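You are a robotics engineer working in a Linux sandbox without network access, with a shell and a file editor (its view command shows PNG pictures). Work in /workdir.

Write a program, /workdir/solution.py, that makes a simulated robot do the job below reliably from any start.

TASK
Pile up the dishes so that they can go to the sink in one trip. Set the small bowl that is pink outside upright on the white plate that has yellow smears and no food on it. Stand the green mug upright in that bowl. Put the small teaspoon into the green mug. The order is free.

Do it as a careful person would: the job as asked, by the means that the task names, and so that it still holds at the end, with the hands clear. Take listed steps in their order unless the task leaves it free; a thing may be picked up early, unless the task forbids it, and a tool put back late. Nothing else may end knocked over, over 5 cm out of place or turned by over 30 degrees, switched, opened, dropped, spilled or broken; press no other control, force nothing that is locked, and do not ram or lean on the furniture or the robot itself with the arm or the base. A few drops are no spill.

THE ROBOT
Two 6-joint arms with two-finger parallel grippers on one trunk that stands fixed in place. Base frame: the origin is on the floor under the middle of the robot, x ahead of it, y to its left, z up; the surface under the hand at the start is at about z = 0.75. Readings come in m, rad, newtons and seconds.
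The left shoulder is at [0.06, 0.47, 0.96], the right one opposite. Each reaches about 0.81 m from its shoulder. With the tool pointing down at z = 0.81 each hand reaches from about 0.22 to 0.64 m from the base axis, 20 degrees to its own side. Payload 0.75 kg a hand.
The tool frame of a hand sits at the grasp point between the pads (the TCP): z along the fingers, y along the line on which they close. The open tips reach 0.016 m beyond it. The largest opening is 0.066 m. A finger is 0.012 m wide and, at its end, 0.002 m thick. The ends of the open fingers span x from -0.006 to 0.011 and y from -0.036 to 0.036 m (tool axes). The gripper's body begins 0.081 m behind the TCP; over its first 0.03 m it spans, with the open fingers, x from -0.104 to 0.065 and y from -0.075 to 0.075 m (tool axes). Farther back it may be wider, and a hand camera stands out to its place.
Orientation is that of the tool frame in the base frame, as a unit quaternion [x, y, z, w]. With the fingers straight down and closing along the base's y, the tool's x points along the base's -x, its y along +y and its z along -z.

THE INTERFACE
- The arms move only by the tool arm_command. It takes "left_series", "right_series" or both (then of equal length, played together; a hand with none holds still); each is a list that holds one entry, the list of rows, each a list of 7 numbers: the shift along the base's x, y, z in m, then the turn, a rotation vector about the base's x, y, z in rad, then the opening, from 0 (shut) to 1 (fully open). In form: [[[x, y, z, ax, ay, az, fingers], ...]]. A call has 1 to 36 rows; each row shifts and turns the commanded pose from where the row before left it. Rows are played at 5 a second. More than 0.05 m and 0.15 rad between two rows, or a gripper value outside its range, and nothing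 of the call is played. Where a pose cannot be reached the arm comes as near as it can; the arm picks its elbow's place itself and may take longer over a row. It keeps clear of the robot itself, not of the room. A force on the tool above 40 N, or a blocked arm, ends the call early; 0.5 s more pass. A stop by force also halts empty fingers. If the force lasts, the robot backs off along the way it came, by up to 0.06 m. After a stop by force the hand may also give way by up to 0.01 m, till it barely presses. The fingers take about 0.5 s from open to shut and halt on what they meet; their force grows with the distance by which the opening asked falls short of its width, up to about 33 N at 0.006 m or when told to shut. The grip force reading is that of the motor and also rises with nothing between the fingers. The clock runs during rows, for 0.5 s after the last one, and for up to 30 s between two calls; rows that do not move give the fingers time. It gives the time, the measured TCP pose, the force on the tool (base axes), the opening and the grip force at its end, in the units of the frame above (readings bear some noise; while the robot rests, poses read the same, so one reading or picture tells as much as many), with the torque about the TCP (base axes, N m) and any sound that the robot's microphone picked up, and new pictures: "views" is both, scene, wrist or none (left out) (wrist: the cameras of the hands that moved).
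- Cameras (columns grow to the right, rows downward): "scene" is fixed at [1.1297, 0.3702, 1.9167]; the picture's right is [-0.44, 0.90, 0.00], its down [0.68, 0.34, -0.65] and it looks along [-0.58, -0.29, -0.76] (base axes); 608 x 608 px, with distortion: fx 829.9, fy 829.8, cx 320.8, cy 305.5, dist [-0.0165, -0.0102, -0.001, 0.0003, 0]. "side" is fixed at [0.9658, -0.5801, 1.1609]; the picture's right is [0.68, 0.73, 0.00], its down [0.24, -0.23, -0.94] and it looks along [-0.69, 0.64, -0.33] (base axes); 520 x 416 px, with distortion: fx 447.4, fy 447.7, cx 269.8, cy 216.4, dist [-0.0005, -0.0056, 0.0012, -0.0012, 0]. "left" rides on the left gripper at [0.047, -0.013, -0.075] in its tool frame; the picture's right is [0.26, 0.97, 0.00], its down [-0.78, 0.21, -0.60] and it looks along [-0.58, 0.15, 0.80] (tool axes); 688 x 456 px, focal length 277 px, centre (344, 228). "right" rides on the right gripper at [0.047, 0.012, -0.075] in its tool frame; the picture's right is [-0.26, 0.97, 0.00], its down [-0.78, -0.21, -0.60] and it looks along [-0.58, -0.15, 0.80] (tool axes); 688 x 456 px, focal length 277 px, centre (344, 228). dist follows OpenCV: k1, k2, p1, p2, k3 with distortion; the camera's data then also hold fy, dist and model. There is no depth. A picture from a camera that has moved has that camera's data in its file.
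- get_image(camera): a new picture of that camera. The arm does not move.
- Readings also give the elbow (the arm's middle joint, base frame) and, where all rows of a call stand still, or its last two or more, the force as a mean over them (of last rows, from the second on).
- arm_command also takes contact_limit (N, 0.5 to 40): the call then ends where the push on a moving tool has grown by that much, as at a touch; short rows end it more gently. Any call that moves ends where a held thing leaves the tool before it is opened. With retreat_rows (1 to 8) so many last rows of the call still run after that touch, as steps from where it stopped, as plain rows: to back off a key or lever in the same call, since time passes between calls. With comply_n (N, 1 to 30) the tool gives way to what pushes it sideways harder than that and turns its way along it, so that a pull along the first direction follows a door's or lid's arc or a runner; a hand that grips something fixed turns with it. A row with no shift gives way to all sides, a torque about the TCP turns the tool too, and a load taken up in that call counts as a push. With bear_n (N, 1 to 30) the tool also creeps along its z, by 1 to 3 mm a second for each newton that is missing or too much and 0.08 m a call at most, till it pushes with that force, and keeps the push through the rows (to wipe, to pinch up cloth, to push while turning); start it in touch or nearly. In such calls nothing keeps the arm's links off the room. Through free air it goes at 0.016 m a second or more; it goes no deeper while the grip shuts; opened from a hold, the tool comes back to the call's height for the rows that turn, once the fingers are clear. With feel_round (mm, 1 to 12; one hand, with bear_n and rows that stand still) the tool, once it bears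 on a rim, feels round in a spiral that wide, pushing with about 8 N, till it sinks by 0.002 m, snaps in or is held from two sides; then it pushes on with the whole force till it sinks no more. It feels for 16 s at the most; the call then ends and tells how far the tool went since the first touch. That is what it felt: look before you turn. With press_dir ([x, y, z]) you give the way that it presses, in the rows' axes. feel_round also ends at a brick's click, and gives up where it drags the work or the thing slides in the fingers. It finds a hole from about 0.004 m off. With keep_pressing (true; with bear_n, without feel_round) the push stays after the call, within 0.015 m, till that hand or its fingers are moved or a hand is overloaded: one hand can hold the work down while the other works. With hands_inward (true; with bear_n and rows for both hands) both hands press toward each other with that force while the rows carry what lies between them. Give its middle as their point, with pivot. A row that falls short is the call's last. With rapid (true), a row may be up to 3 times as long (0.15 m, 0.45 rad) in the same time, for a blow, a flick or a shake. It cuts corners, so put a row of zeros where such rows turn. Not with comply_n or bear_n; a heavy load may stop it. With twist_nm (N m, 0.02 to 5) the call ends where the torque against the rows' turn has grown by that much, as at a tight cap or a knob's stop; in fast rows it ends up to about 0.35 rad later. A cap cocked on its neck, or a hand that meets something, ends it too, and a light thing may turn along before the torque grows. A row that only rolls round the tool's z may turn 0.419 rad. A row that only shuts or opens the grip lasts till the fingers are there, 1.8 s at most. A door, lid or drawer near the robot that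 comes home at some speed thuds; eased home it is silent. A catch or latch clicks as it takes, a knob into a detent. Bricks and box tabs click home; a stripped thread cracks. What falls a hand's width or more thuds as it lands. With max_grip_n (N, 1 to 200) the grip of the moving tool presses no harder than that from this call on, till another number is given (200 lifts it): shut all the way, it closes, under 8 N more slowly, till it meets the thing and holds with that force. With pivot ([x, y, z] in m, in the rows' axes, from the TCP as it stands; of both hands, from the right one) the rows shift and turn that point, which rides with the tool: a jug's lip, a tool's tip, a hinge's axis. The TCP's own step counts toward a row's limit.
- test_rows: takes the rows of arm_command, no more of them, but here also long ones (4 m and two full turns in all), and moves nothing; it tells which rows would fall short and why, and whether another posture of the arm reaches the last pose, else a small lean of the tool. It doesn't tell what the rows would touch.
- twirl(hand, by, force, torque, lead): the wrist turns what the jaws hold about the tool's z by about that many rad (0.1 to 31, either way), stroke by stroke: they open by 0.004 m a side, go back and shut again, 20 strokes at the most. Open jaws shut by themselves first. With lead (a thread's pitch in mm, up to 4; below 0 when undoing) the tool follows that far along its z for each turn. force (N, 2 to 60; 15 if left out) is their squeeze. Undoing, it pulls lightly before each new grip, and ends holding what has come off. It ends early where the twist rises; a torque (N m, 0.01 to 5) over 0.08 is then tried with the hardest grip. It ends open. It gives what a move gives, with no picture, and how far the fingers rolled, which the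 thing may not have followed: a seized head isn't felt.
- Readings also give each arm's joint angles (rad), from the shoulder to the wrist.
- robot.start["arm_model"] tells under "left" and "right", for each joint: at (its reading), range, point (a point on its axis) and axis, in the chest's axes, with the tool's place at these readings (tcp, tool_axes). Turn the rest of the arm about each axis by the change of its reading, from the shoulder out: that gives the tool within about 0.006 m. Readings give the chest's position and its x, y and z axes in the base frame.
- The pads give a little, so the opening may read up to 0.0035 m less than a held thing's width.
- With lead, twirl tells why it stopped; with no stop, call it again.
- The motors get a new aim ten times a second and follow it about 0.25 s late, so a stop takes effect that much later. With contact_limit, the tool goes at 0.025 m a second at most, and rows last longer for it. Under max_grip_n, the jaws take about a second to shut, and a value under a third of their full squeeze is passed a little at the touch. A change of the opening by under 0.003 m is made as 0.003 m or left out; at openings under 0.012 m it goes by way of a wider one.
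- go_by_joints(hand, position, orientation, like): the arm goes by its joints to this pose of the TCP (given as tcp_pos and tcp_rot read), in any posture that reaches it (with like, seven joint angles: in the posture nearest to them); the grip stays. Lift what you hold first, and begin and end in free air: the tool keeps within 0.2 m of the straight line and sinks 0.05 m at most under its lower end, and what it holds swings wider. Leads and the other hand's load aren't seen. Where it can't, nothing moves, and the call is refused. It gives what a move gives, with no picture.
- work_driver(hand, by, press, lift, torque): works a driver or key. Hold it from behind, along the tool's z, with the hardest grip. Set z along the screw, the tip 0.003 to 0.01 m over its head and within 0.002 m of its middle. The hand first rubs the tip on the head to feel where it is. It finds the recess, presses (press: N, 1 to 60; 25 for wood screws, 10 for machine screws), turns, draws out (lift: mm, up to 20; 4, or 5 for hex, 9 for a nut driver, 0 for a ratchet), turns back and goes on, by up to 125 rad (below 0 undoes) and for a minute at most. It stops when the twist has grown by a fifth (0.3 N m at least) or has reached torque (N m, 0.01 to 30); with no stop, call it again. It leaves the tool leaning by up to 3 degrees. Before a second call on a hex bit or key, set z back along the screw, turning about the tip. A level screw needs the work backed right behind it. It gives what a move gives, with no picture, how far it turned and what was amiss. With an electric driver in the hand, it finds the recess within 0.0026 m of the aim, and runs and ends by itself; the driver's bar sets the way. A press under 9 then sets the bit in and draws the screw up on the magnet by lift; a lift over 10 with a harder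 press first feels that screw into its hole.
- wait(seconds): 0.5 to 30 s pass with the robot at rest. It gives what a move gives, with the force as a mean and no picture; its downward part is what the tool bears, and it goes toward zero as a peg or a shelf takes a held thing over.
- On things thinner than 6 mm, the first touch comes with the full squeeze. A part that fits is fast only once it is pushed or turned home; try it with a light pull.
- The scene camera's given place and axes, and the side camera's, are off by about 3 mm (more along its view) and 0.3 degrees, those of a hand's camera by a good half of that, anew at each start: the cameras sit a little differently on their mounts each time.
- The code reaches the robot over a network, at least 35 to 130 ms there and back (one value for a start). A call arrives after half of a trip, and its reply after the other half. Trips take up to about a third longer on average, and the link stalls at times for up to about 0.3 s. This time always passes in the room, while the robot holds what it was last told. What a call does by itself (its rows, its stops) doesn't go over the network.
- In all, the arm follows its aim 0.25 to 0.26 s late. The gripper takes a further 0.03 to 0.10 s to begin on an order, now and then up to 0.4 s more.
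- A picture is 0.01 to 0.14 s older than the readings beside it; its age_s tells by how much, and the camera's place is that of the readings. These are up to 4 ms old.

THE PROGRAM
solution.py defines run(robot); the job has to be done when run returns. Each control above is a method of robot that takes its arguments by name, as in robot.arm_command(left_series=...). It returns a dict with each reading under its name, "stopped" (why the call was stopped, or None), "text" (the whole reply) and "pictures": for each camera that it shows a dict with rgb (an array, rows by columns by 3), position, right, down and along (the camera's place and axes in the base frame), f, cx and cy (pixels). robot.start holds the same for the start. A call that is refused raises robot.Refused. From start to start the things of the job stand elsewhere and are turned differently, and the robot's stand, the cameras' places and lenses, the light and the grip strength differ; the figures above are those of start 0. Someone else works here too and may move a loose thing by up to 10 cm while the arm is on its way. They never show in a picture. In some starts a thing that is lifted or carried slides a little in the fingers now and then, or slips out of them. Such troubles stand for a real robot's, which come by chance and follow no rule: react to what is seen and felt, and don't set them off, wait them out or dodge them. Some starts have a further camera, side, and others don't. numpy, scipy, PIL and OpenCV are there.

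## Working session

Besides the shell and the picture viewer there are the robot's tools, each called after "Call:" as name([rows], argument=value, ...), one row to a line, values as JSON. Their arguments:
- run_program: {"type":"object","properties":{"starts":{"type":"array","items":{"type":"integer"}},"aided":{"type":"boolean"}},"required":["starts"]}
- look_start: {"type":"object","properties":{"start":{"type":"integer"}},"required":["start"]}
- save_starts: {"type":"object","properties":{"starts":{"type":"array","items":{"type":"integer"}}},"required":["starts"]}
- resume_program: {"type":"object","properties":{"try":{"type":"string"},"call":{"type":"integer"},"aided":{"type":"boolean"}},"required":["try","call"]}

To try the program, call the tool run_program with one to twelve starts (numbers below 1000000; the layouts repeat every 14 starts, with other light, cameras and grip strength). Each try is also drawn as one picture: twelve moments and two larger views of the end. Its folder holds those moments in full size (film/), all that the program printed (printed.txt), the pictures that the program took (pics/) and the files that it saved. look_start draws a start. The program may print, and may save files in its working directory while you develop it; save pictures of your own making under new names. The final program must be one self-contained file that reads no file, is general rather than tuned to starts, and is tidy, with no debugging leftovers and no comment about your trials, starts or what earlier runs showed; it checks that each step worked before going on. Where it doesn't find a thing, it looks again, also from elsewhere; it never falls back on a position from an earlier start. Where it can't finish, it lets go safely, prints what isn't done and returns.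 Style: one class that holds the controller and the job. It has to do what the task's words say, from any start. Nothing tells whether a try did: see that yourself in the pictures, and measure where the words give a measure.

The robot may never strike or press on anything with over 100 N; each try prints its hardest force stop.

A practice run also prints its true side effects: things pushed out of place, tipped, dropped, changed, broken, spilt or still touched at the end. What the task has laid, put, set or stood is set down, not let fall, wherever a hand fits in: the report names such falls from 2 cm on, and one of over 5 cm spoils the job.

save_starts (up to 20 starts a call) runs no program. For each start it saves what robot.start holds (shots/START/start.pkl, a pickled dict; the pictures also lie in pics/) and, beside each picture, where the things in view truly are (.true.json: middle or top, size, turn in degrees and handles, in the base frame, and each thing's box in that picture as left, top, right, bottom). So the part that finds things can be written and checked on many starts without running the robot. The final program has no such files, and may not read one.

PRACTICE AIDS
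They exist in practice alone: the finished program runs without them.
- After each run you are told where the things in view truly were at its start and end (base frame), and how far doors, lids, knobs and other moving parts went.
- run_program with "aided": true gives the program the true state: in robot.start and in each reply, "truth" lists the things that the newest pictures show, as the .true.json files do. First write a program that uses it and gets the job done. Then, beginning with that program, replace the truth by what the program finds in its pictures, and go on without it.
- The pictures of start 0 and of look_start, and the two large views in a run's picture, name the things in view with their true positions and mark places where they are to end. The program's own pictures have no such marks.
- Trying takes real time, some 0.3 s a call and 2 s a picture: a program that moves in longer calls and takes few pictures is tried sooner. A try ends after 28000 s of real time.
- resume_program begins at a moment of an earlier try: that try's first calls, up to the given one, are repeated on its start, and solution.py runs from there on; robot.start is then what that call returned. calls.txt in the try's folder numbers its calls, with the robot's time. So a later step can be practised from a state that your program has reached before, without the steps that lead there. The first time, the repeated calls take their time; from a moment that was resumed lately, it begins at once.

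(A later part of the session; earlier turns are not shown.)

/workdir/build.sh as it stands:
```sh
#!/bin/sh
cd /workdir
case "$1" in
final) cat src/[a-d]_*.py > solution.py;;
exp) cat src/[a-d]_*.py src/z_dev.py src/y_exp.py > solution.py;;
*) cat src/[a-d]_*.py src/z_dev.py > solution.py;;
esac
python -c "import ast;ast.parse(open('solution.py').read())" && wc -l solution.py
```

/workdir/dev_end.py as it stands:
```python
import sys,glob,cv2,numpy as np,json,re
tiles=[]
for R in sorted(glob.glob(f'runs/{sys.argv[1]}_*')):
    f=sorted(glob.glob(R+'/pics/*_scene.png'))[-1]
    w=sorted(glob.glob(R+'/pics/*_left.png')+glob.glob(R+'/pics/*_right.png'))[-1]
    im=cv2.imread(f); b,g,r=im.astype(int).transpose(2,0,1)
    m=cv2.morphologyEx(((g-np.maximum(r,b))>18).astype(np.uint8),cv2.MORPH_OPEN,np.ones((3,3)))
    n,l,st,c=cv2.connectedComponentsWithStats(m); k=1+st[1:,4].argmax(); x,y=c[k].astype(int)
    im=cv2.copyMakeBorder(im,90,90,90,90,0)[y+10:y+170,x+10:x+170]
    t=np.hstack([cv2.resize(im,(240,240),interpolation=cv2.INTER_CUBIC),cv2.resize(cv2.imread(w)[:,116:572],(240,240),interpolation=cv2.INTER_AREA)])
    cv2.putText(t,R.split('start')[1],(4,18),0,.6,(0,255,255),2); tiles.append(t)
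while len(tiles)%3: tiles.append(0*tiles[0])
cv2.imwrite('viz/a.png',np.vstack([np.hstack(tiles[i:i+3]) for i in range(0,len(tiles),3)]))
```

View /workdir/viz/a.png

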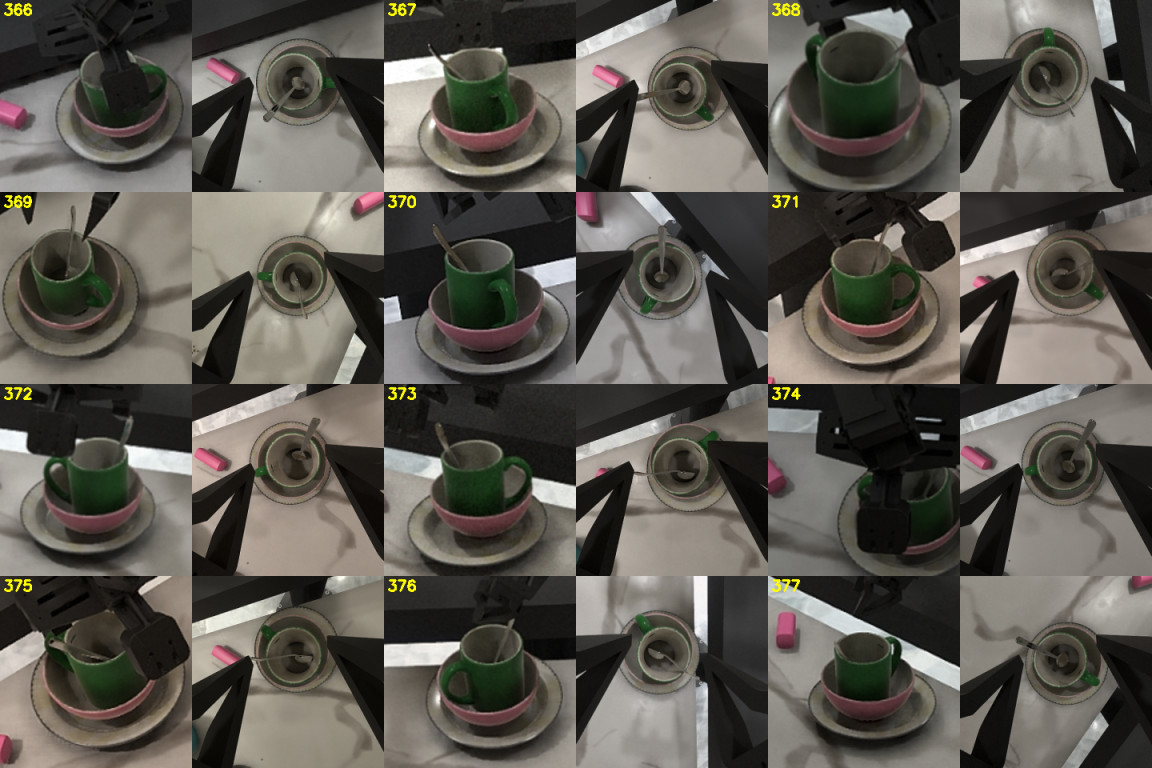

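View /workdir/viz/b.png

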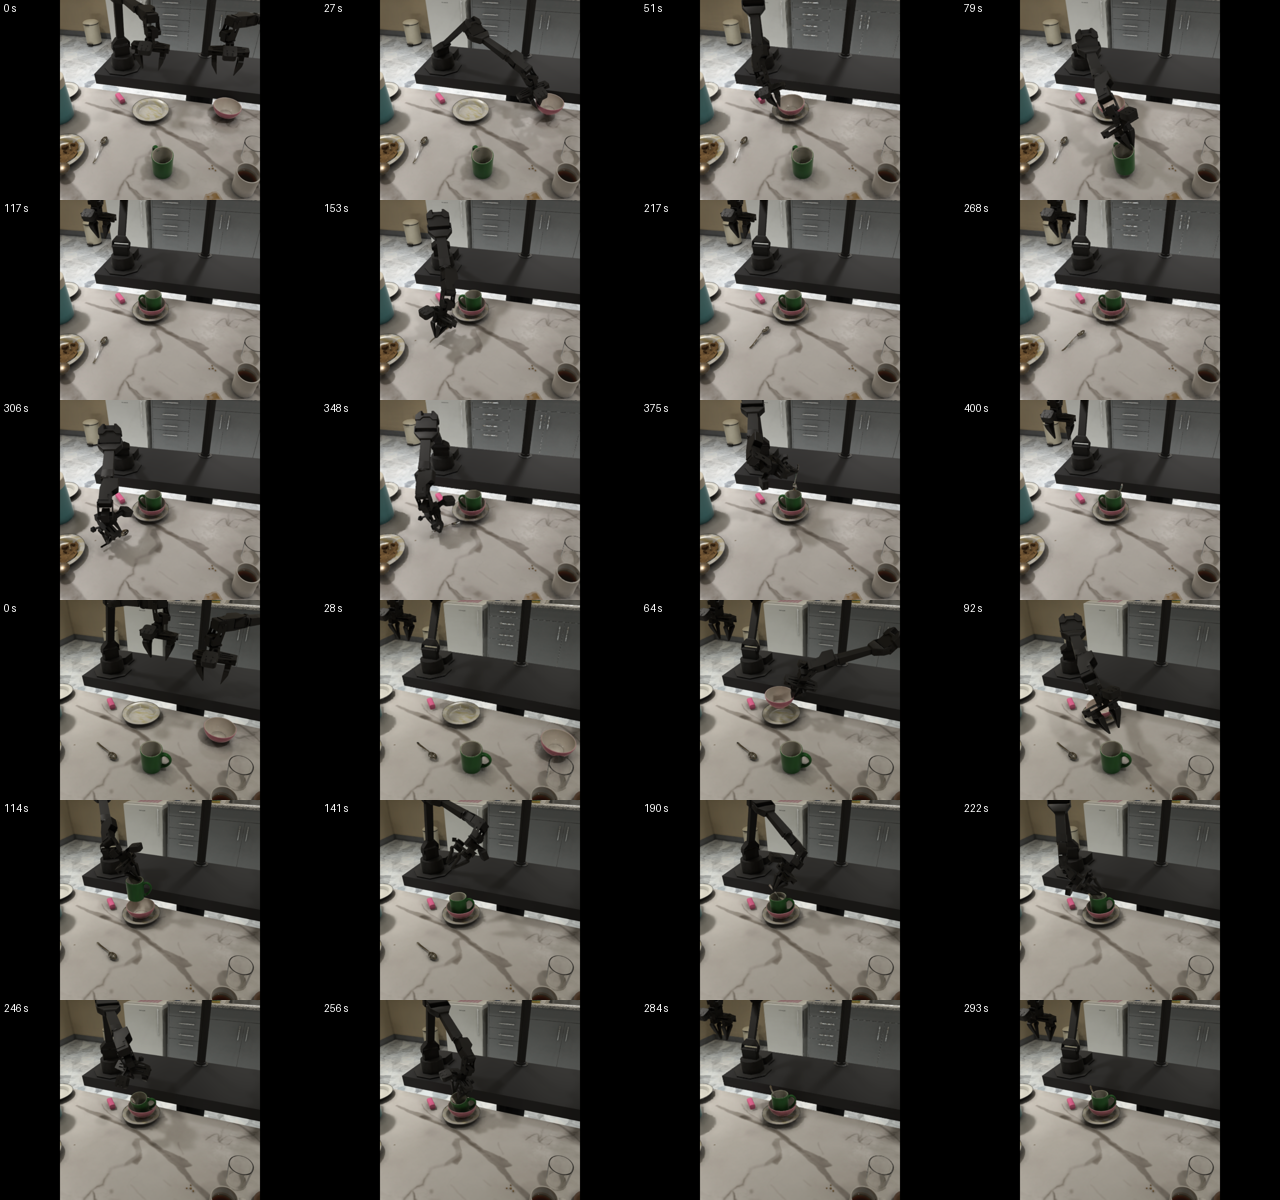

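```bash
cd /workdir && sed -i '/^from itertools import product$/d' src/a_head.py && ./build.sh final && python - <<'P'
import ast,re,collections
src=open('solution.py').read(); tree=ast.parse(src)
names=set()
for n in ast.walk(tree):
    if isinstance(n,(ast.FunctionDef,ast.ClassDef)): names.add(n.name)
    if isinstance(n,(ast.Import,ast.ImportFrom)): names|={a.asname or a.name for a in n.names}
for n in tree.body:
    if isinstance(n,ast.Assign):
        names|={x.id for t in n.targets for x in ast.walk(t) if isinstance(x,ast.Name)}
used=collections.Counter([n.id for n in ast.walk(tree) if isinstance(n,ast.Name) and isinstance(n.ctx,ast.Load)]+[n.attr for n in ast.walk(tree) if isinstance(n,ast.Attribute) and isinstance(n.ctx,ast.Load)])
print('unused',[n for n in names if not used[n]])
print('attrs never read',{n.attr for n in ast.walk(tree) if isinstance(n,ast.Attribute) and isinstance(n.ctx,ast.Store) and not used[n.attr]})
for f in ast.walk(tree):
    if isinstance(f,ast.FunctionDef):
        st={n.id for n in ast.walk(f) if isinstance(n,ast.Name) and isinstance(n.ctx,ast.Store)}|{a.arg for a in f.args.args}
        ld={n.id for n in ast.walk(f) if isinstance(n,ast.Name) and isinstance(n.ctx,ast.Load)}
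        if st-ld-{'_','self'}: print(f.name,st-ld-{'_','self'})
print('3+ blanks',len(re.findall(r'\n{4,}',src)))
P
awk 'length>120' solution.py | wc -l; diff bak/final_083.py solution.py; cp solution.py bak/final_084.py
```

```text
1935 solution.py
unused ['__init__']
attrs never read set()
3+ blanks 0
0
8d7
< from itertools import product
```

Call:
run_program(starts=[378,379,380,381,382,383,384,385,386,387,388,389])

```text
start 378: the program ran to its end; ended at 222 s after 156 calls; force stops 0; side effects: none; picture: runs/084_start378/film.png
truly, at the start (base frame, m): small bowl middle [0.427, 0.224, 0.781], turned -115.0 degrees; curry plate middle [0.292, -0.047, 0.764], turned 93.0 degrees; mug middle [0.492, 0.008, 0.797], turned -168.0 degrees; teaspoon middle [0.644, -0.107, 0.757], turned -123.0 degrees; tumbler middle [0.53, 0.395, 0.796], turned -90.0 degrees; toothpick holder middle [0.279, -0.261, 0.764], turned -46.0 degrees; holder cap middle [0.255, -0.284, 0.764], turned -49.0 degrees; mug middle [0.665, 0.375, 0.797], turned 110.0 degrees
truly, at the end (base frame, m): small bowl middle [0.292, -0.053, 0.786], turned -64.0 degrees; curry plate middle [0.292, -0.047, 0.764], turned 93.0 degrees; mug middle [0.285, -0.058, 0.821], turned -162.0 degrees; teaspoon middle [0.317, -0.038, 0.846], turned -109.0 degrees; jug lid middle [0.482, -0.502, 0.97], turned 28.0 degrees; water jug middle [0.46, -0.514, 0.859], turned 28.0 degrees; yoghurt plate middle [0.296, -0.605, 0.764], turned -15.0 degrees; jug lid middle [0.551, -0.67, 0.997], turned 2.0 degrees; holder cap middle [0.255, -0.284, 0.764], turned -49.0 degrees; toothpick holder middle [0.279, -0.261, 0.764], turned -46.0 degrees; water jug middle [0.529, -0.671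, 0.869], turned 2.0 degrees; tumbler middle [0.53, 0.395, 0.796], turned -90.0 degrees

start 379: the program ran to its end; ended at 183 s after 118 calls; force stops 0; side effects: none; picture: runs/084_start379/film.png
truly, at the start (base frame, m): small bowl middle [0.316, 0.138, 0.781], turned -136.0 degrees; curry plate middle [0.348, -0.159, 0.764], turned -64.0 degrees; mug middle [0.606, -0.073, 0.797], turned -130.0 degrees; teaspoon middle [0.613, -0.237, 0.757], turned -27.0 degrees; toothpick holder middle [0.279, -0.361, 0.764], turned -46.0 degrees; holder cap middle [0.254, -0.384, 0.764], turned -49.0 degrees; tumbler middle [0.53, 0.295, 0.796], turned -90.0 degrees; bread crumb middle [0.61, 0.15, 0.752], turned -90.0 degrees; bread crumb middle [0.617, 0.161, 0.752], turned 10.0 degrees; jug lid middle [0.482, -0.602, 0.97], turned 28.0 degrees; mug middle [0.665, 0.275, 0.797], turned 110.0 degrees; chicken scrap middle [0.63, -0.432, 0.765], turned -117.0 degrees; chicken bone middle [0.645, -0.439, 0.766], turned -142.0 degrees
truly, at the end (base frame, m): small bowl middle [0.348, -0.151, 0.786], turned -139.0 degrees; curry plate middle [0.348, -0.159, 0.764], turned -64.0 degrees; mug middle [0.349, -0.159, 0.822], turned -88.0 degrees; teaspoon middle [0.338, -0.129, 0.844], turned -51.0 degrees; jug lid middle [0.482, -0.602, 0.97], turned 28.0 degrees; holder cap middle [0.254, -0.384, 0.764], turned -49.0 degrees; toothpick holder middle [0.279, -0.361, 0.764], turned -46.0 degrees; water jug middle [0.46, -0.614, 0.859], turned 28.0 degrees; yoghurt plate middle [0.296, -0.705, 0.764], turned -15.0 degrees; jug lid middle [0.551, -0.77, 0.997], turned 2.0 degrees

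start 380: the program ran to its end; ended at 225 s after 156 calls; force stops 0; side effects: none; picture: runs/084_start380/film.png
truly, at the start (base frame, m): small bowl middle [0.35, 0.037, 0.781], turned 40.0 degrees; curry plate middle [0.296, -0.202, 0.764], turned 100.0 degrees; mug middle [0.467, 0.056, 0.797], turned 86.0 degrees; teaspoon middle [0.617, -0.111, 0.757], turned -156.0 degrees; toothpick holder middle [0.229, -0.361, 0.764], turned -46.0 degrees; holder cap middle [0.204, -0.384, 0.764], turned -49.0 degrees; jug lid middle [0.432, -0.602, 0.97], turned 28.0 degrees; tumbler middle [0.48, 0.295, 0.796], turned -90.0 degrees; chicken scrap middle [0.58, -0.432, 0.765], turned -117.0 degrees; chicken bone middle [0.595, -0.439, 0.766], turned -142.0 degrees
truly, at the end (base frame, m): small bowl middle [0.292, -0.194, 0.786], turned 60.0 degrees; curry plate middle [0.296, -0.202, 0.764], turned 100.0 degrees; mug middle [0.289, -0.185, 0.821], turned 109.0 degrees; teaspoon middle [0.283, -0.178, 0.848], turned -92.0 degrees; jug lid middle [0.432, -0.602, 0.97], turned 28.0 degrees; water jug middle [0.41, -0.614, 0.859], turned 28.0 degrees; holder cap middle [0.204, -0.384, 0.764], turned -49.0 degrees; toothpick holder middle [0.229, -0.361, 0.764], turned -46.0 degrees; jug lid middle [0.501, -0.77, 0.997], turned 2.0 degrees; yoghurt plate middle [0.246, -0.705, 0.764], turned -15.0 degrees; tumbler middle [0.48, 0.295, 0.796], turned -90.0 degrees; water jug middle [0.479, -0.771, 0.869], turned 2.0 degrees

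start 381: the program ran to its end; ended at 331 s after 214 calls; force stops 0; side effects: none; picture: runs/084_start381/film.png
truly, at the start (base frame, m): small bowl middle [0.277, 0.179, 0.781], turned -153.0 degrees; curry plate middle [0.366, -0.136, 0.764], turned 12.0 degrees; mug middle [0.504, 0.168, 0.797], turned 166.0 degrees; teaspoon middle [0.636, -0.207, 0.757], turned -174.0 degrees; tumbler middle [0.53, 0.345, 0.796], turned -90.0 degrees; toothpick holder middle [0.279, -0.311, 0.764], turned -46.0 degrees; holder cap middle [0.255, -0.334, 0.764], turned -49.0 degrees; bread crumb middle [0.61, 0.2, 0.752], turned -90.0 degrees; bread crumb middle [0.617, 0.211, 0.752], turned 10.0 degrees
truly, at the end (base frame, m): small bowl middle [0.371, -0.14, 0.786], turned -14.0 degrees; curry plate middle [0.366, -0.136, 0.764], turned 12.0 degrees; mug middle [0.365, -0.133, 0.821], turned 136.0 degrees; teaspoon middle [0.38, -0.168, 0.843], turned 90.0 degrees; jug lid middle [0.482, -0.552, 0.97], turned 28.0 degrees; water jug middle [0.46, -0.564, 0.859], turned 28.0 degrees; holder cap middle [0.255, -0.334, 0.764], turned -49.0 degrees; toothpick holder middle [0.279, -0.311, 0.764], turned -46.0 degrees; yoghurt plate middle [0.296, -0.655, 0.764], turned -15.0 degrees; jug lid middle [0.551, -0.72, 0.997], turned 2.0 degrees; tumbler middle [0.53, 0.345, 0.796], turned -90.0 degrees

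start 382: the program ran to its end; ended at 228 s after 146 calls; force stops 0; side effects: none; picture: runs/084_start382/film.png
truly, at the start (base frame, m): small bowl middle [0.412, 0.218, 0.781], turned 51.0 degrees; curry plate middle [0.35, -0.026, 0.764], turned 2.0 degrees; mug middle [0.589, 0.112, 0.797], turned -91.0 degrees; teaspoon middle [0.541, -0.087, 0.757], turned -175.0 degrees; toothpick holder middle [0.279, -0.261, 0.764], turned -46.0 degrees; holder cap middle [0.255, -0.284, 0.764], turned -49.0 degrees; tumbler middle [0.53, 0.395, 0.796], turned -90.0 degrees; bread crumb middle [0.61, 0.25, 0.752], turned -90.0 degrees; mug middle [0.665, 0.375, 0.797], turned 110.0 degrees; jug lid middle [0.482, -0.502, 0.97], turned 28.0 degrees
truly, at the end (base frame, m): small bowl middle [0.351, -0.026, 0.786], turned 19.0 degrees; curry plate middle [0.35, -0.026, 0.764], turned 2.0 degrees; mug middle [0.347, -0.034, 0.821], turned -121.0 degrees; teaspoon middle [0.379, -0.02, 0.844], turned -162.0 degrees; jug lid middle [0.482, -0.502, 0.97], turned 28.0 degrees; water jug middle [0.46, -0.514, 0.859], turned 28.0 degrees; yoghurt plate middle [0.296, -0.605, 0.764], turned -15.0 degrees; jug lid middle [0.551, -0.67, 0.997], turned 2.0 degrees; holder cap middle [0.255, -0.284, 0.764], turned -49.0 degrees; toothpick holder middle [0.279, -0.261, 0.764], turned -46.0 degrees; tumbler middle [0.53, 0.395, 0.796], turned -90.0 degrees; water jug middle [0.529, -0.671, 0.869], turned 2.0 degrees

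start 383: the program ran to its end; ended at 316 s after 206 calls; force stops 0; side effects: none; picture: runs/084_start383/film.png
truly, at the start (base frame, m): small bowl middle [0.389, 0.251, 0.781], turned 11.0 degrees; curry plate middle [0.382, -0.108, 0.764], turned -100.0 degrees; mug middle [0.454, 0.084, 0.797], turned -3.0 degrees; teaspoon middle [0.619, -0.108, 0.757], turned 7.0 degrees; toothpick holder middle [0.279, -0.311, 0.764], turned -46.0 degrees; tumbler middle [0.53, 0.345, 0.796], turned -90.0 degrees; holder cap middle [0.255, -0.334, 0.764], turned -49.0 degrees; bread crumb middle [0.61, 0.2, 0.752], turned -90.0 degrees; bread crumb middle [0.617, 0.211, 0.752], turned 10.0 degrees; mug middle [0.665, 0.325, 0.797], turned 110.0 degrees
truly, at the end (base frame, m): small bowl middle [0.385, -0.117, 0.786], turned -74.0 degrees; curry plate middle [0.382, -0.108, 0.764], turned -100.0 degrees; mug middle [0.395, -0.118, 0.821], turned -16.0 degrees; teaspoon middle [0.363, -0.109, 0.84], turned -71.0 degrees; jug lid middle [0.482, -0.552, 0.97], turned 28.0 degrees; water jug middle [0.46, -0.564, 0.859], turned 28.0 degrees; holder cap middle [0.255, -0.334, 0.764], turned -49.0 degrees; toothpick holder middle [0.279, -0.311, 0.764], turned -46.0 degrees; yoghurt plate middle [0.296, -0.655, 0.764], turned -15.0 degrees; jug lid middle [0.551, -0.72, 0.997], turned 2.0 degrees; tumbler middle [0.53, 0.345, 0.796], turned -90.0 degrees; water jug middle [0.529, -0.721, 0.869], turned 2.0 degrees
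Trouble: the left arm was stopped: stopped in row 22 (left hand): the held thing left the tool; the commanded pose is now the measured one
Trouble: the right arm was stopped: stopped in row 10 (right hand): the held thing left the tool; the commanded pose is now the measured one

start 384: the program ran to its end; ended at 336 s after 222 calls; force stops 0; side effects: none; picture: runs/084_start384/film.png
truly, at the start (base frame, m): small bowl middle [0.33, 0.241, 0.781], turned 34.0 degrees; curry plate middle [0.288, -0.006, 0.764], turned -61.0 degrees; mug middle [0.659, 0.148, 0.797], turned 59.0 degrees; teaspoon middle [0.577, -0.072, 0.757], turned -107.0 degrees; tumbler middle [0.53, 0.445, 0.796], turned -90.0 degrees; toothpick holder middle [0.279, -0.211, 0.764], turned -46.0 degrees; holder cap middle [0.255, -0.234, 0.764], turned -49.0 degrees; mug middle [0.665, 0.425, 0.797], turned 110.0 degrees; bread crumb middle [0.598, 0.297, 0.752], turned 60.0 degrees; bread crumb middle [0.61, 0.3, 0.752], turned -90.0 degrees; bread crumb middle [0.617, 0.311, 0.752], turned 10.0 degrees; bread crumb middle [0.614, 0.287, 0.752], turned -40.0 degrees; jug lid middle [0.482, -0.452, 0.97], turned 28.0 degrees; chicken scrap middle [0.63, -0.282, 0.765], turned -117.0 degrees; water jug middle [0.46, -0.464, 0.859], turned 28.0 degrees
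truly, at the end (base frame, m): small bowl middle [0.287, -0.006, 0.786], turned 17.0 degrees; curry plate middle [0.288, -0.006, 0.764], turned -61.0 degrees; mug middle [0.295, -0.008, 0.821], turned -1.0 degrees; teaspoon middle [0.268, 0.006, 0.842], turned -45.0 degrees; jug lid middle [0.482, -0.452, 0.97], turned 28.0 degrees; water jug middle [0.46, -0.464, 0.859], turned 28.0 degrees; yoghurt plate middle [0.296, -0.555, 0.764], turned -15.0 degrees; jug lid middle [0.551, -0.62, 0.997], turned 2.0 degrees; holder cap middle [0.255, -0.234, 0.764], turned -49.0 degrees; water jug middle [0.529, -0.621, 0.869], turned 2.0 degrees; tumbler middle [0.53, 0.445, 0.796], turned -90.0 degrees; toothpick holder middle [0.279, -0.211, 0.764], turned -46.0 degrees
Trouble: the bowl is not where it was
Trouble: the left arm was stopped: stopped in row 9 (left hand): the held thing left the tool; the commanded pose is now the measured one
Trouble: the right arm was stopped: stopped in row 9 (right hand): the held thing left the tool; the commanded pose is now the measured one

start 385: the program ran to its end; ended at 229 s after 155 calls; force stops 0; side effects: none; picture: runs/084_start385/film.png
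truly, at the start (base frame, m): small bowl middle [0.257, 0.155, 0.781], turned 170.0 degrees; curry plate middle [0.286, -0.118, 0.764], turned -103.0 degrees; mug middle [0.519, 0.141, 0.797], turned 76.0 degrees; teaspoon middle [0.576, -0.16, 0.757], turned -46.0 degrees; toothpick holder middle [0.279, -0.311, 0.764], turned -46.0 degrees; holder cap middle [0.255, -0.334, 0.764], turned -49.0 degrees; tumbler middle [0.53, 0.345, 0.796], turned -90.0 degrees; bread crumb middle [0.61, 0.2, 0.752], turned -90.0 degrees
truly, at the end (base frame, m): small bowl middle [0.283, -0.123, 0.786], turned 170.0 degrees; curry plate middle [0.286, -0.118, 0.764], turned -103.0 degrees; mug middle [0.282, -0.114, 0.821], turned 93.0 degrees; teaspoon middle [0.291, -0.148, 0.842], turned 113.0 degrees; jug lid middle [0.482, -0.552, 0.97], turned 28.0 degrees; water jug middle [0.46, -0.564, 0.859], turned 28.0 degrees; holder cap middle [0.255, -0.334, 0.764], turned -49.0 degrees; toothpick holder middle [0.279, -0.311, 0.764], turned -46.0 degrees; yoghurt plate middle [0.296, -0.655, 0.764], turned -15.0 degrees; jug lid middle [0.551, -0.72, 0.997], turned 2.0 degrees; tumbler middle [0.53, 0.345, 0.796], turned -90.0 degrees
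Trouble: the mug cannot be carried to its place

start 386: the program ran to its end; ended at 248 s after 161 calls; force stops 0; side effects: none; picture: runs/084_start386/film.png
truly, at the start (base frame, m): small bowl middle [0.278, 0.146, 0.781], turned 94.0 degrees; curry plate middle [0.34, -0.224, 0.764], turned -120.0 degrees; mug middle [0.648, -0.099, 0.797], turned -139.0 degrees; teaspoon middle [0.621, -0.366, 0.757], turned -177.0 degrees; tumbler middle [0.53, 0.245, 0.796], turned -90.0 degrees; toothpick holder middle [0.278, -0.411, 0.764], turned -46.0 degrees; holder cap middle [0.254, -0.434, 0.764], turned -49.0 degrees; bread crumb middle [0.61, 0.1, 0.752], turned -90.0 degrees
truly, at the end (base frame, m): small bowl middle [0.342, -0.215, 0.786], turned 81.0 degrees; curry plate middle [0.34, -0.224, 0.764], turned -120.0 degrees; mug middle [0.338, -0.222, 0.822], turned -106.0 degrees; teaspoon middle [0.33, -0.192, 0.844], turned -43.0 degrees; jug lid middle [0.482, -0.652, 0.97], turned 28.0 degrees; holder cap middle [0.254, -0.434, 0.764], turned -49.0 degrees; toothpick holder middle [0.278, -0.411, 0.764], turned -46.0 degrees; water jug middle [0.46, -0.664, 0.859], turned 28.0 degrees; yoghurt plate middle [0.296, -0.755, 0.764], turned -15.0 degrees

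start 387: the program ran to its end; ended at 212 s after 129 calls; force stops 0; side effects: none; picture: runs/084_start387/film.png
truly, at the start (base frame, m): small bowl middle [0.328, 0.2, 0.781], turned -44.0 degrees; curry plate middle [0.303, -0.177, 0.764], turned -85.0 degrees; mug middle [0.566, 0.007, 0.797], turned 92.0 degrees; teaspoon middle [0.56, -0.215, 0.757], turned 66.0 degrees; toothpick holder middle [0.279, -0.361, 0.764], turned -46.0 degrees; holder cap middle [0.255, -0.384, 0.764], turned -49.0 degrees; tumbler middle [0.53, 0.295, 0.796], turned -90.0 degrees
truly, at the end (base frame, m): small bowl middle [0.302, -0.177, 0.786], turned -31.0 degrees; curry plate middle [0.303, -0.177, 0.764], turned -85.0 degrees; mug middle [0.294, -0.173, 0.822], turned 163.0 degrees; teaspoon middle [0.331, -0.182, 0.844], turned 161.0 degrees; jug lid middle [0.482, -0.602, 0.97], turned 28.0 degrees; holder cap middle [0.255, -0.384, 0.764], turned -49.0 degrees; toothpick holder middle [0.279, -0.361, 0.764], turned -46.0 degrees; water jug middle [0.46, -0.614, 0.859], turned 28.0 degrees; yoghurt plate middle [0.296, -0.705, 0.764], turned -15.0 degrees; jug lid middle [0.551, -0.77, 0.997], turned 2.0 degrees

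start 388: the program ran to its end; ended at 303 s after 203 calls; force stops 1, the hardest at 40 N; side effects: none; picture: runs/084_start388/film.png
truly, at the start (base frame, m): small bowl middle [0.278, -0.033, 0.781], turned 31.0 degrees; curry plate middle [0.342, -0.304, 0.764], turned 53.0 degrees; mug middle [0.524, -0.231, 0.797], turned -90.0 degrees; teaspoon middle [0.616, -0.245, 0.757], turned 98.0 degrees; tumbler middle [0.53, 0.145, 0.796], turned -90.0 degrees; toothpick holder middle [0.278, -0.511, 0.764], turned -46.0 degrees; holder cap middle [0.254, -0.534, 0.764], turned -49.0 degrees; jug lid middle [0.482, -0.752, 0.97], turned 28.0 degrees; bread crumb middle [0.61, 0.0, 0.752], turned -90.0 degrees; mug middle [0.665, 0.125, 0.797], turned 110.0 degrees; chicken scrap middle [0.63, -0.582, 0.765], turned -117.0 degrees; water jug middle [0.46, -0.764, 0.859], turned 28.0 degrees; chicken bone middle [0.645, -0.589, 0.766], turned -142.0 degrees; chicken scrap middle [0.651, -0.609, 0.767], turned -70.0 degrees
truly, at the end (base frame, m): small bowl middle [0.344, -0.304, 0.786], turned 6.0 degrees; curry plate middle [0.342, -0.304, 0.764], turned 53.0 degrees; mug middle [0.344, -0.312, 0.821], turned -114.0 degrees; teaspoon middle [0.356, -0.278, 0.843], turned -49.0 degrees; toothpick holder middle [0.278, -0.511, 0.764], turned -46.0 degrees; holder cap middle [0.254, -0.534, 0.764], turned -49.0 degrees; jug lid middle [0.482, -0.752, 0.97], turned 28.0 degrees; water jug middle [0.46, -0.764, 0.859], turned 28.0 degrees
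Trouble: the right arm was stopped: stopped in row 10 (right hand): the held thing left the tool; the commanded pose is now the measured one

start 389: the program ran to its end; ended at 212 s after 140 calls; force stops 0; side effects: none; picture: runs/084_start389/film.png
truly, at the start (base frame, m): small bowl middle [0.422, 0.145, 0.781], turned 34.0 degrees; curry plate middle [0.301, -0.099, 0.764], turned 79.0 degrees; mug middle [0.643, 0.088, 0.797], turned -134.0 degrees; teaspoon middle [0.529, -0.125, 0.757], turned 50.0 degrees; toothpick holder middle [0.279, -0.261, 0.764], turned -46.0 degrees; holder cap middle [0.255, -0.284, 0.764], turned -49.0 degrees; jug lid middle [0.482, -0.502, 0.97], turned 28.0 degrees
truly, at the end (base frame, m): small bowl middle [0.309, -0.12, 0.786], turned 20.0 degrees; curry plate middle [0.301, -0.1, 0.764], turned 79.0 degrees; mug middle [0.442, 0.027, 0.797], turned 173.0 degrees; teaspoon middle [0.529, -0.125, 0.757], turned 50.0 degrees; jug lid middle [0.482, -0.502, 0.97], turned 28.0 degrees; water jug middle [0.46, -0.514, 0.859], turned 28.0 degrees; yoghurt plate middle [0.296, -0.605, 0.764], turned -15.0 degrees; jug lid middle [0.551, -0.67, 0.997], turned 2.0 degrees; holder cap middle [0.255, -0.284, 0.764], turned -49.0 degrees; toothpick holder middle [0.279, -0.261, 0.764], turned -46.0 degrees; water jug middle [0.529, -0.671, 0.869], turned 2.0 degrees; tumbler middle [0.53, 0.395, 0.796], turned -90.0 degrees
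Trouble: no hand can bring the bowl to the plate
Trouble: no hand can bring the bowl to the plate
Trouble: no hand can bring the bowl to the plate
Trouble: no hand can bring the bowl to the plate
Trouble: no hand can bring the bowl to the plate
Trouble: no hand can bring the bowl to the plate
Trouble: no hand can bring the bowl to the plate
Trouble: no hand can bring the bowl to the plate
Trouble: no hand can bring the bowl to the plate
Not done: the bowl was not seen in its place on the plate.
Not done: the mug was not seen in its place in the bowl.
Not done: the spoon was not seen in its place in the mug.
```

```bash
cd /workdir && cmp solution.py bak/final_084.py && echo same; python dev_end.py 084; cat runs/084_start389/printed.txt | tail -40; grep -n "sits" solution.py
```

```text
same
Trouble: no hand can bring the bowl to the plate
Trouble: no hand can bring the bowl to the plate
Trouble: no hand can bring the bowl to the plate
Trouble: no hand can bring the bowl to the plate
Trouble: no hand can bring the bowl to the plate
Trouble: no hand can bring the bowl to the plate
Trouble: no hand can bring the bowl to the plate
Trouble: no hand can bring the bowl to the plate
Trouble: no hand can bring the bowl to the plate
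Not done: the bowl was not seen in its place on the plate.
Not done: the mug was not seen in its place in the bowl.
Not done: the spoon was not seen in its place in the mug.
1273:        The handle sits nearer to the opening, and so it also tells the ends of a toppled mug apart."""
1859:    def sits(self, name):
1879:        left = [name for name in ('bowl', 'mug') if not self.sits(name)]
```

View /workdir/runs/084_start389/film.png

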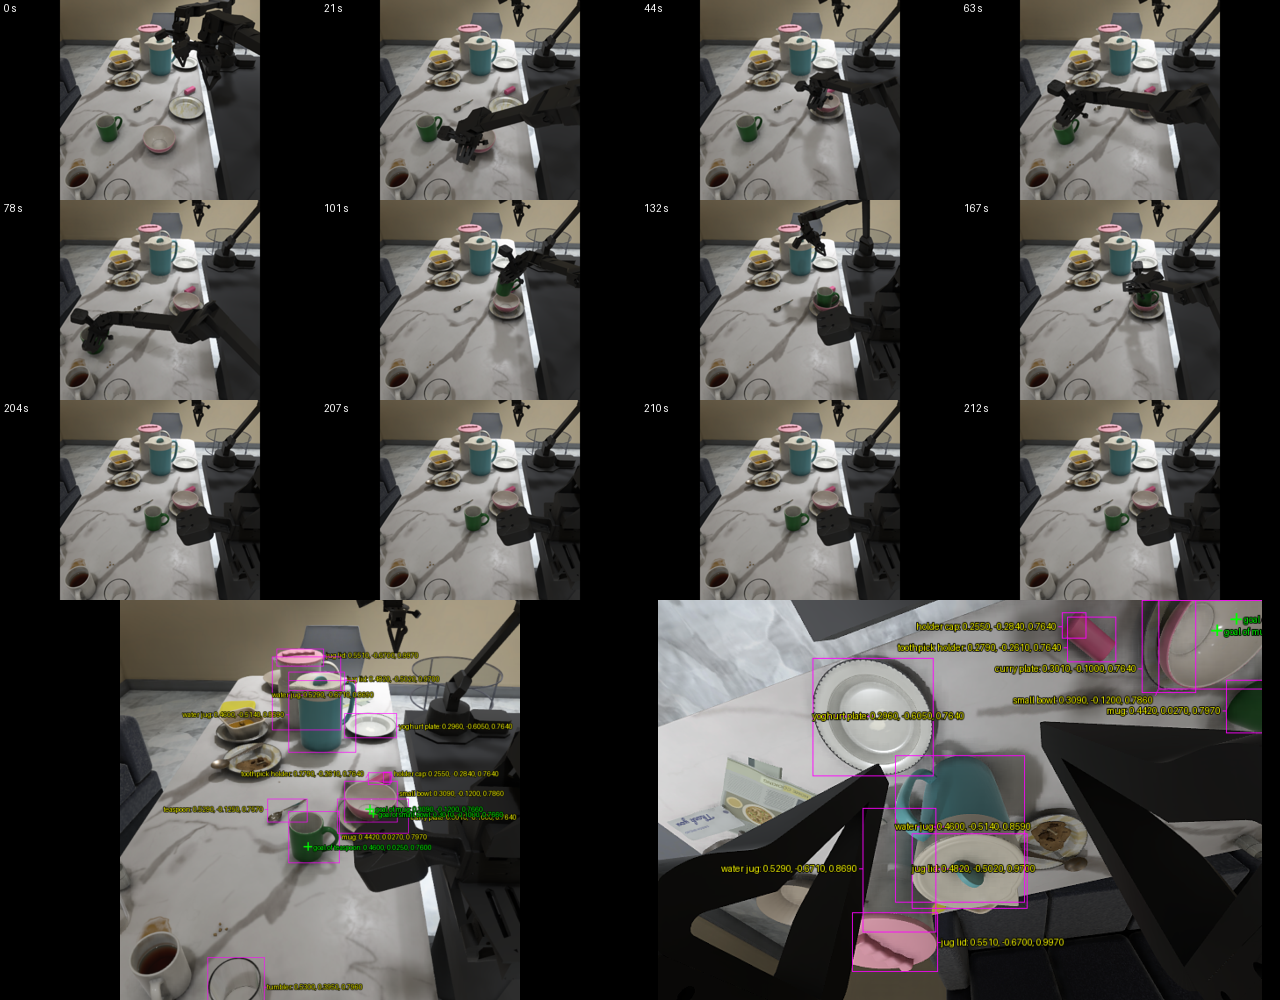

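View /workdir/viz/a.png

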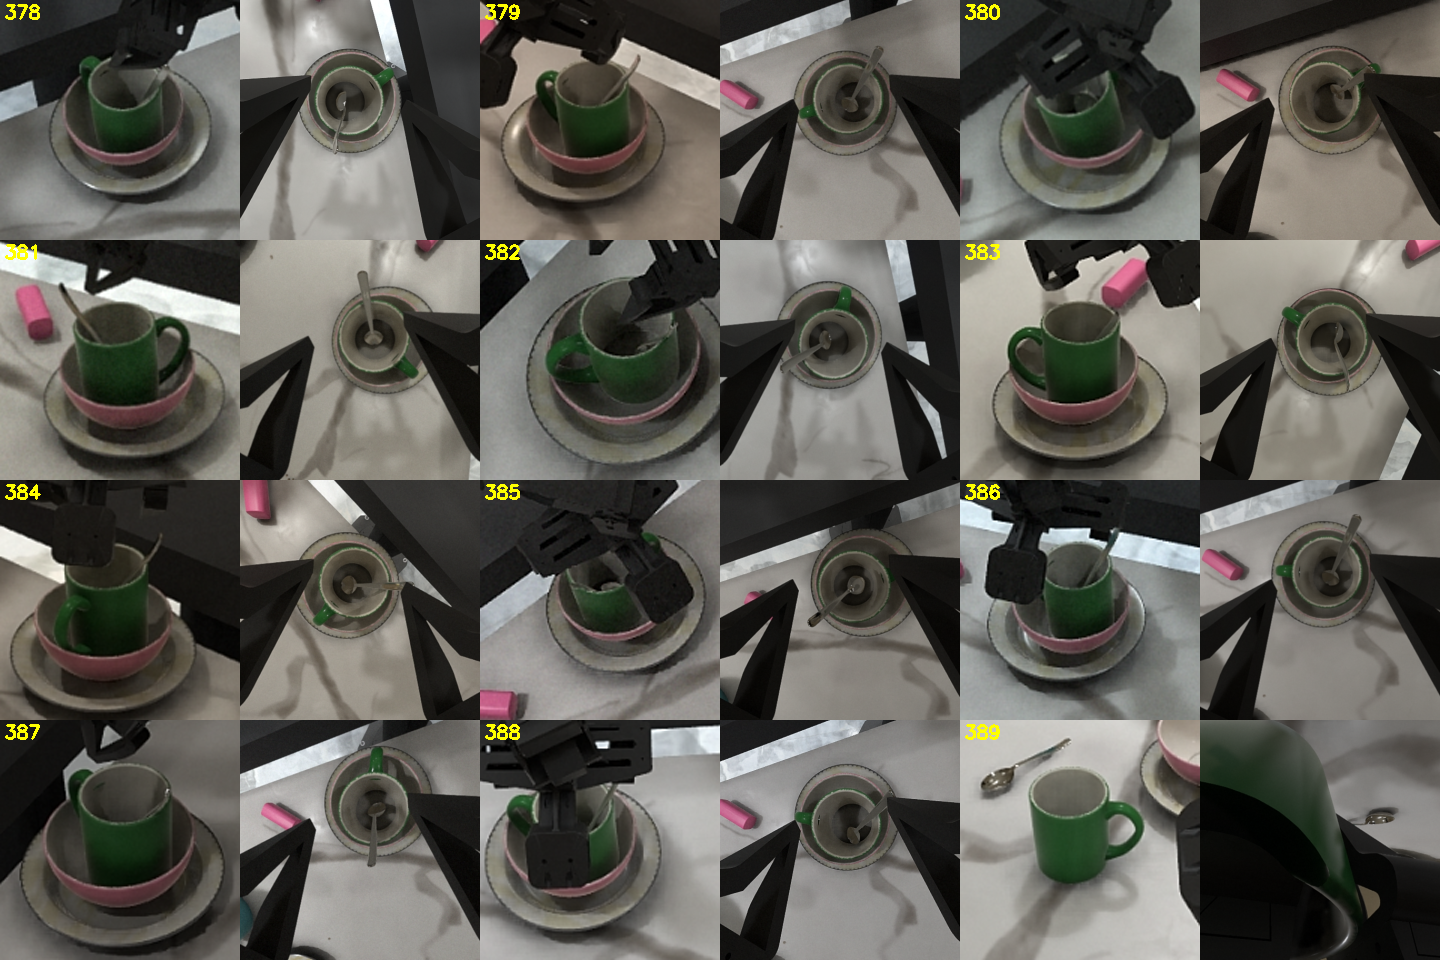

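```bash
cd /workdir && sed -n 1850,1990p solution.py; cat runs/084_start389/printed.txt | head -20; grep -n "no hand can bring" solution.py
```

```text
            if seen and name == 'spoon' and self.note_spoon(seen.wrist, area):
                return
            if seen and name in ROUND and self.relocate(seen.wrist, name, area, 0.3):
                self.rest_on_support(seen.wrist, name)
                return
        self.false_spoons = []
        self.vain_searches += 1
        raise RuntimeError(f'the {name} was not found')

    def sits(self, name):
        """Whether the bowl or the mug stands upright amid its support."""
        return (self.stacked(name) and apart(self.things[name], self.things[SUPPORT[name]]) < 0.022
                and tilt_of(self.things[name]) < 7.5 + 2 * self.reseatings)

    def peer_into_mug(self):
        """Whether the spoon shows in the mug from any of a few places above it."""
        for distance, aside in ((0.16, 0.0), (0.15, 0.025), (0.15, -0.025)):
            seen = self.vantage(self.things['mug'][:3, 3] + (0.0, aside, ROUND['mug'].height), distance)
            if seen and (spoon := spoon_in_mug(seen.wrist, self.things['mug'])) is not None:
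                self.things['spoon'] = spoon
                return True
        return False

    def undone(self):
        """The things that are not in their places yet, in the order in which they are to be moved."""
        self.survey()
        for name in ('plate', 'bowl', 'mug'):
            if name not in self.things:
                self.search(name)
        left = [name for name in ('bowl', 'mug') if not self.sits(name)]
        if 'bowl' not in left and self.stacked('mug') and (self.spoon_put or 'spoon' not in self.things):
            self.spoon_put = self.peer_into_mug()
        return left + ['spoon'] * bool(left or not self.spoon_put)

    def move(self, name):
        """Bring a thing to its place, or a step nearer to it."""
        aside = name == 'bowl' and (self.stacked('mug') or toppled('mug', self.things['mug']))
        if aside:
            name = 'mug'
        if name not in self.things:
            self.search(name)
        if toppled(name, self.things[name]) or name == 'mug' and self.handle_votes[0, 0] < 0.1:
            self.vantage(middle_of(name, self.things[name])[:3, 3], 0.25)
        reseating = name == 'mug' and self.stacked(name)
        self.reseatings += reseating
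        plan = self.approach(name, aside)
        if plan.way == 'push':
            self.push(plan)
            return
        if reseating and self.spoon_put:
            self.things.pop('spoon', None)
        self.tried.append((plan.hand, self.things[name] @ plan.take))
        self.reach(name, plan)
        if plan.way == 'drag':
            self.drag(plan)
            return
        self.pick(name, plan)
        if self.held_badly() and self.held.origin[2, 3] < TABLE + 0.01:
            self.deliver(self.held.origin)
        else:
            self.deliver(plan.goal if plan.way == 'relay' else None)

    def run(self):
        """Look, move the first thing that is not in its place, and so on till the pile is seen to be whole."""
        left = list(SUPPORT)
        for moves_left in range(MOST_MOVES, -1, -1):
            try:
                left = self.undone()
                if not left or not moves_left:
                    break
                self.move(left[0])
            except (RuntimeError, self.robot.Refused) as trouble:
                print('Trouble:', trouble)
                self.back_off()
                if self.vain_searches == 2:
                    break
        for hand in HANDS:
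            with suppress(RuntimeError, self.robot.Refused):
                self.park(hand)
        for name in left:
            where = 'on' if name == 'bowl' else 'in'
            print(f'Not done: the {name} was not seen in its place {where} the {SUPPORT[name]}.')


def run(robot):
    DishPiler(robot).run()
Trouble: no hand can bring the bowl to the plate
Trouble: no hand can bring the bowl to the plate
Trouble: no hand can bring the bowl to the plate
Trouble: no hand can bring the bowl to the plate
Trouble: no hand can bring the bowl to the plate
Trouble: no hand can bring the bowl to the plate
Trouble: no hand can bring the bowl to the plate
Trouble: no hand can bring the bowl to the plate
Trouble: no hand can bring the bowl to the plate
Not done: the bowl was not seen in its place on the plate.
Not done: the mug was not seen in its place in the bowl.
Not done: the spoon was not seen in its place in the mug.
1592:            raise RuntimeError(f'no hand can bring the {name} to the {SUPPORT[name]}')
```

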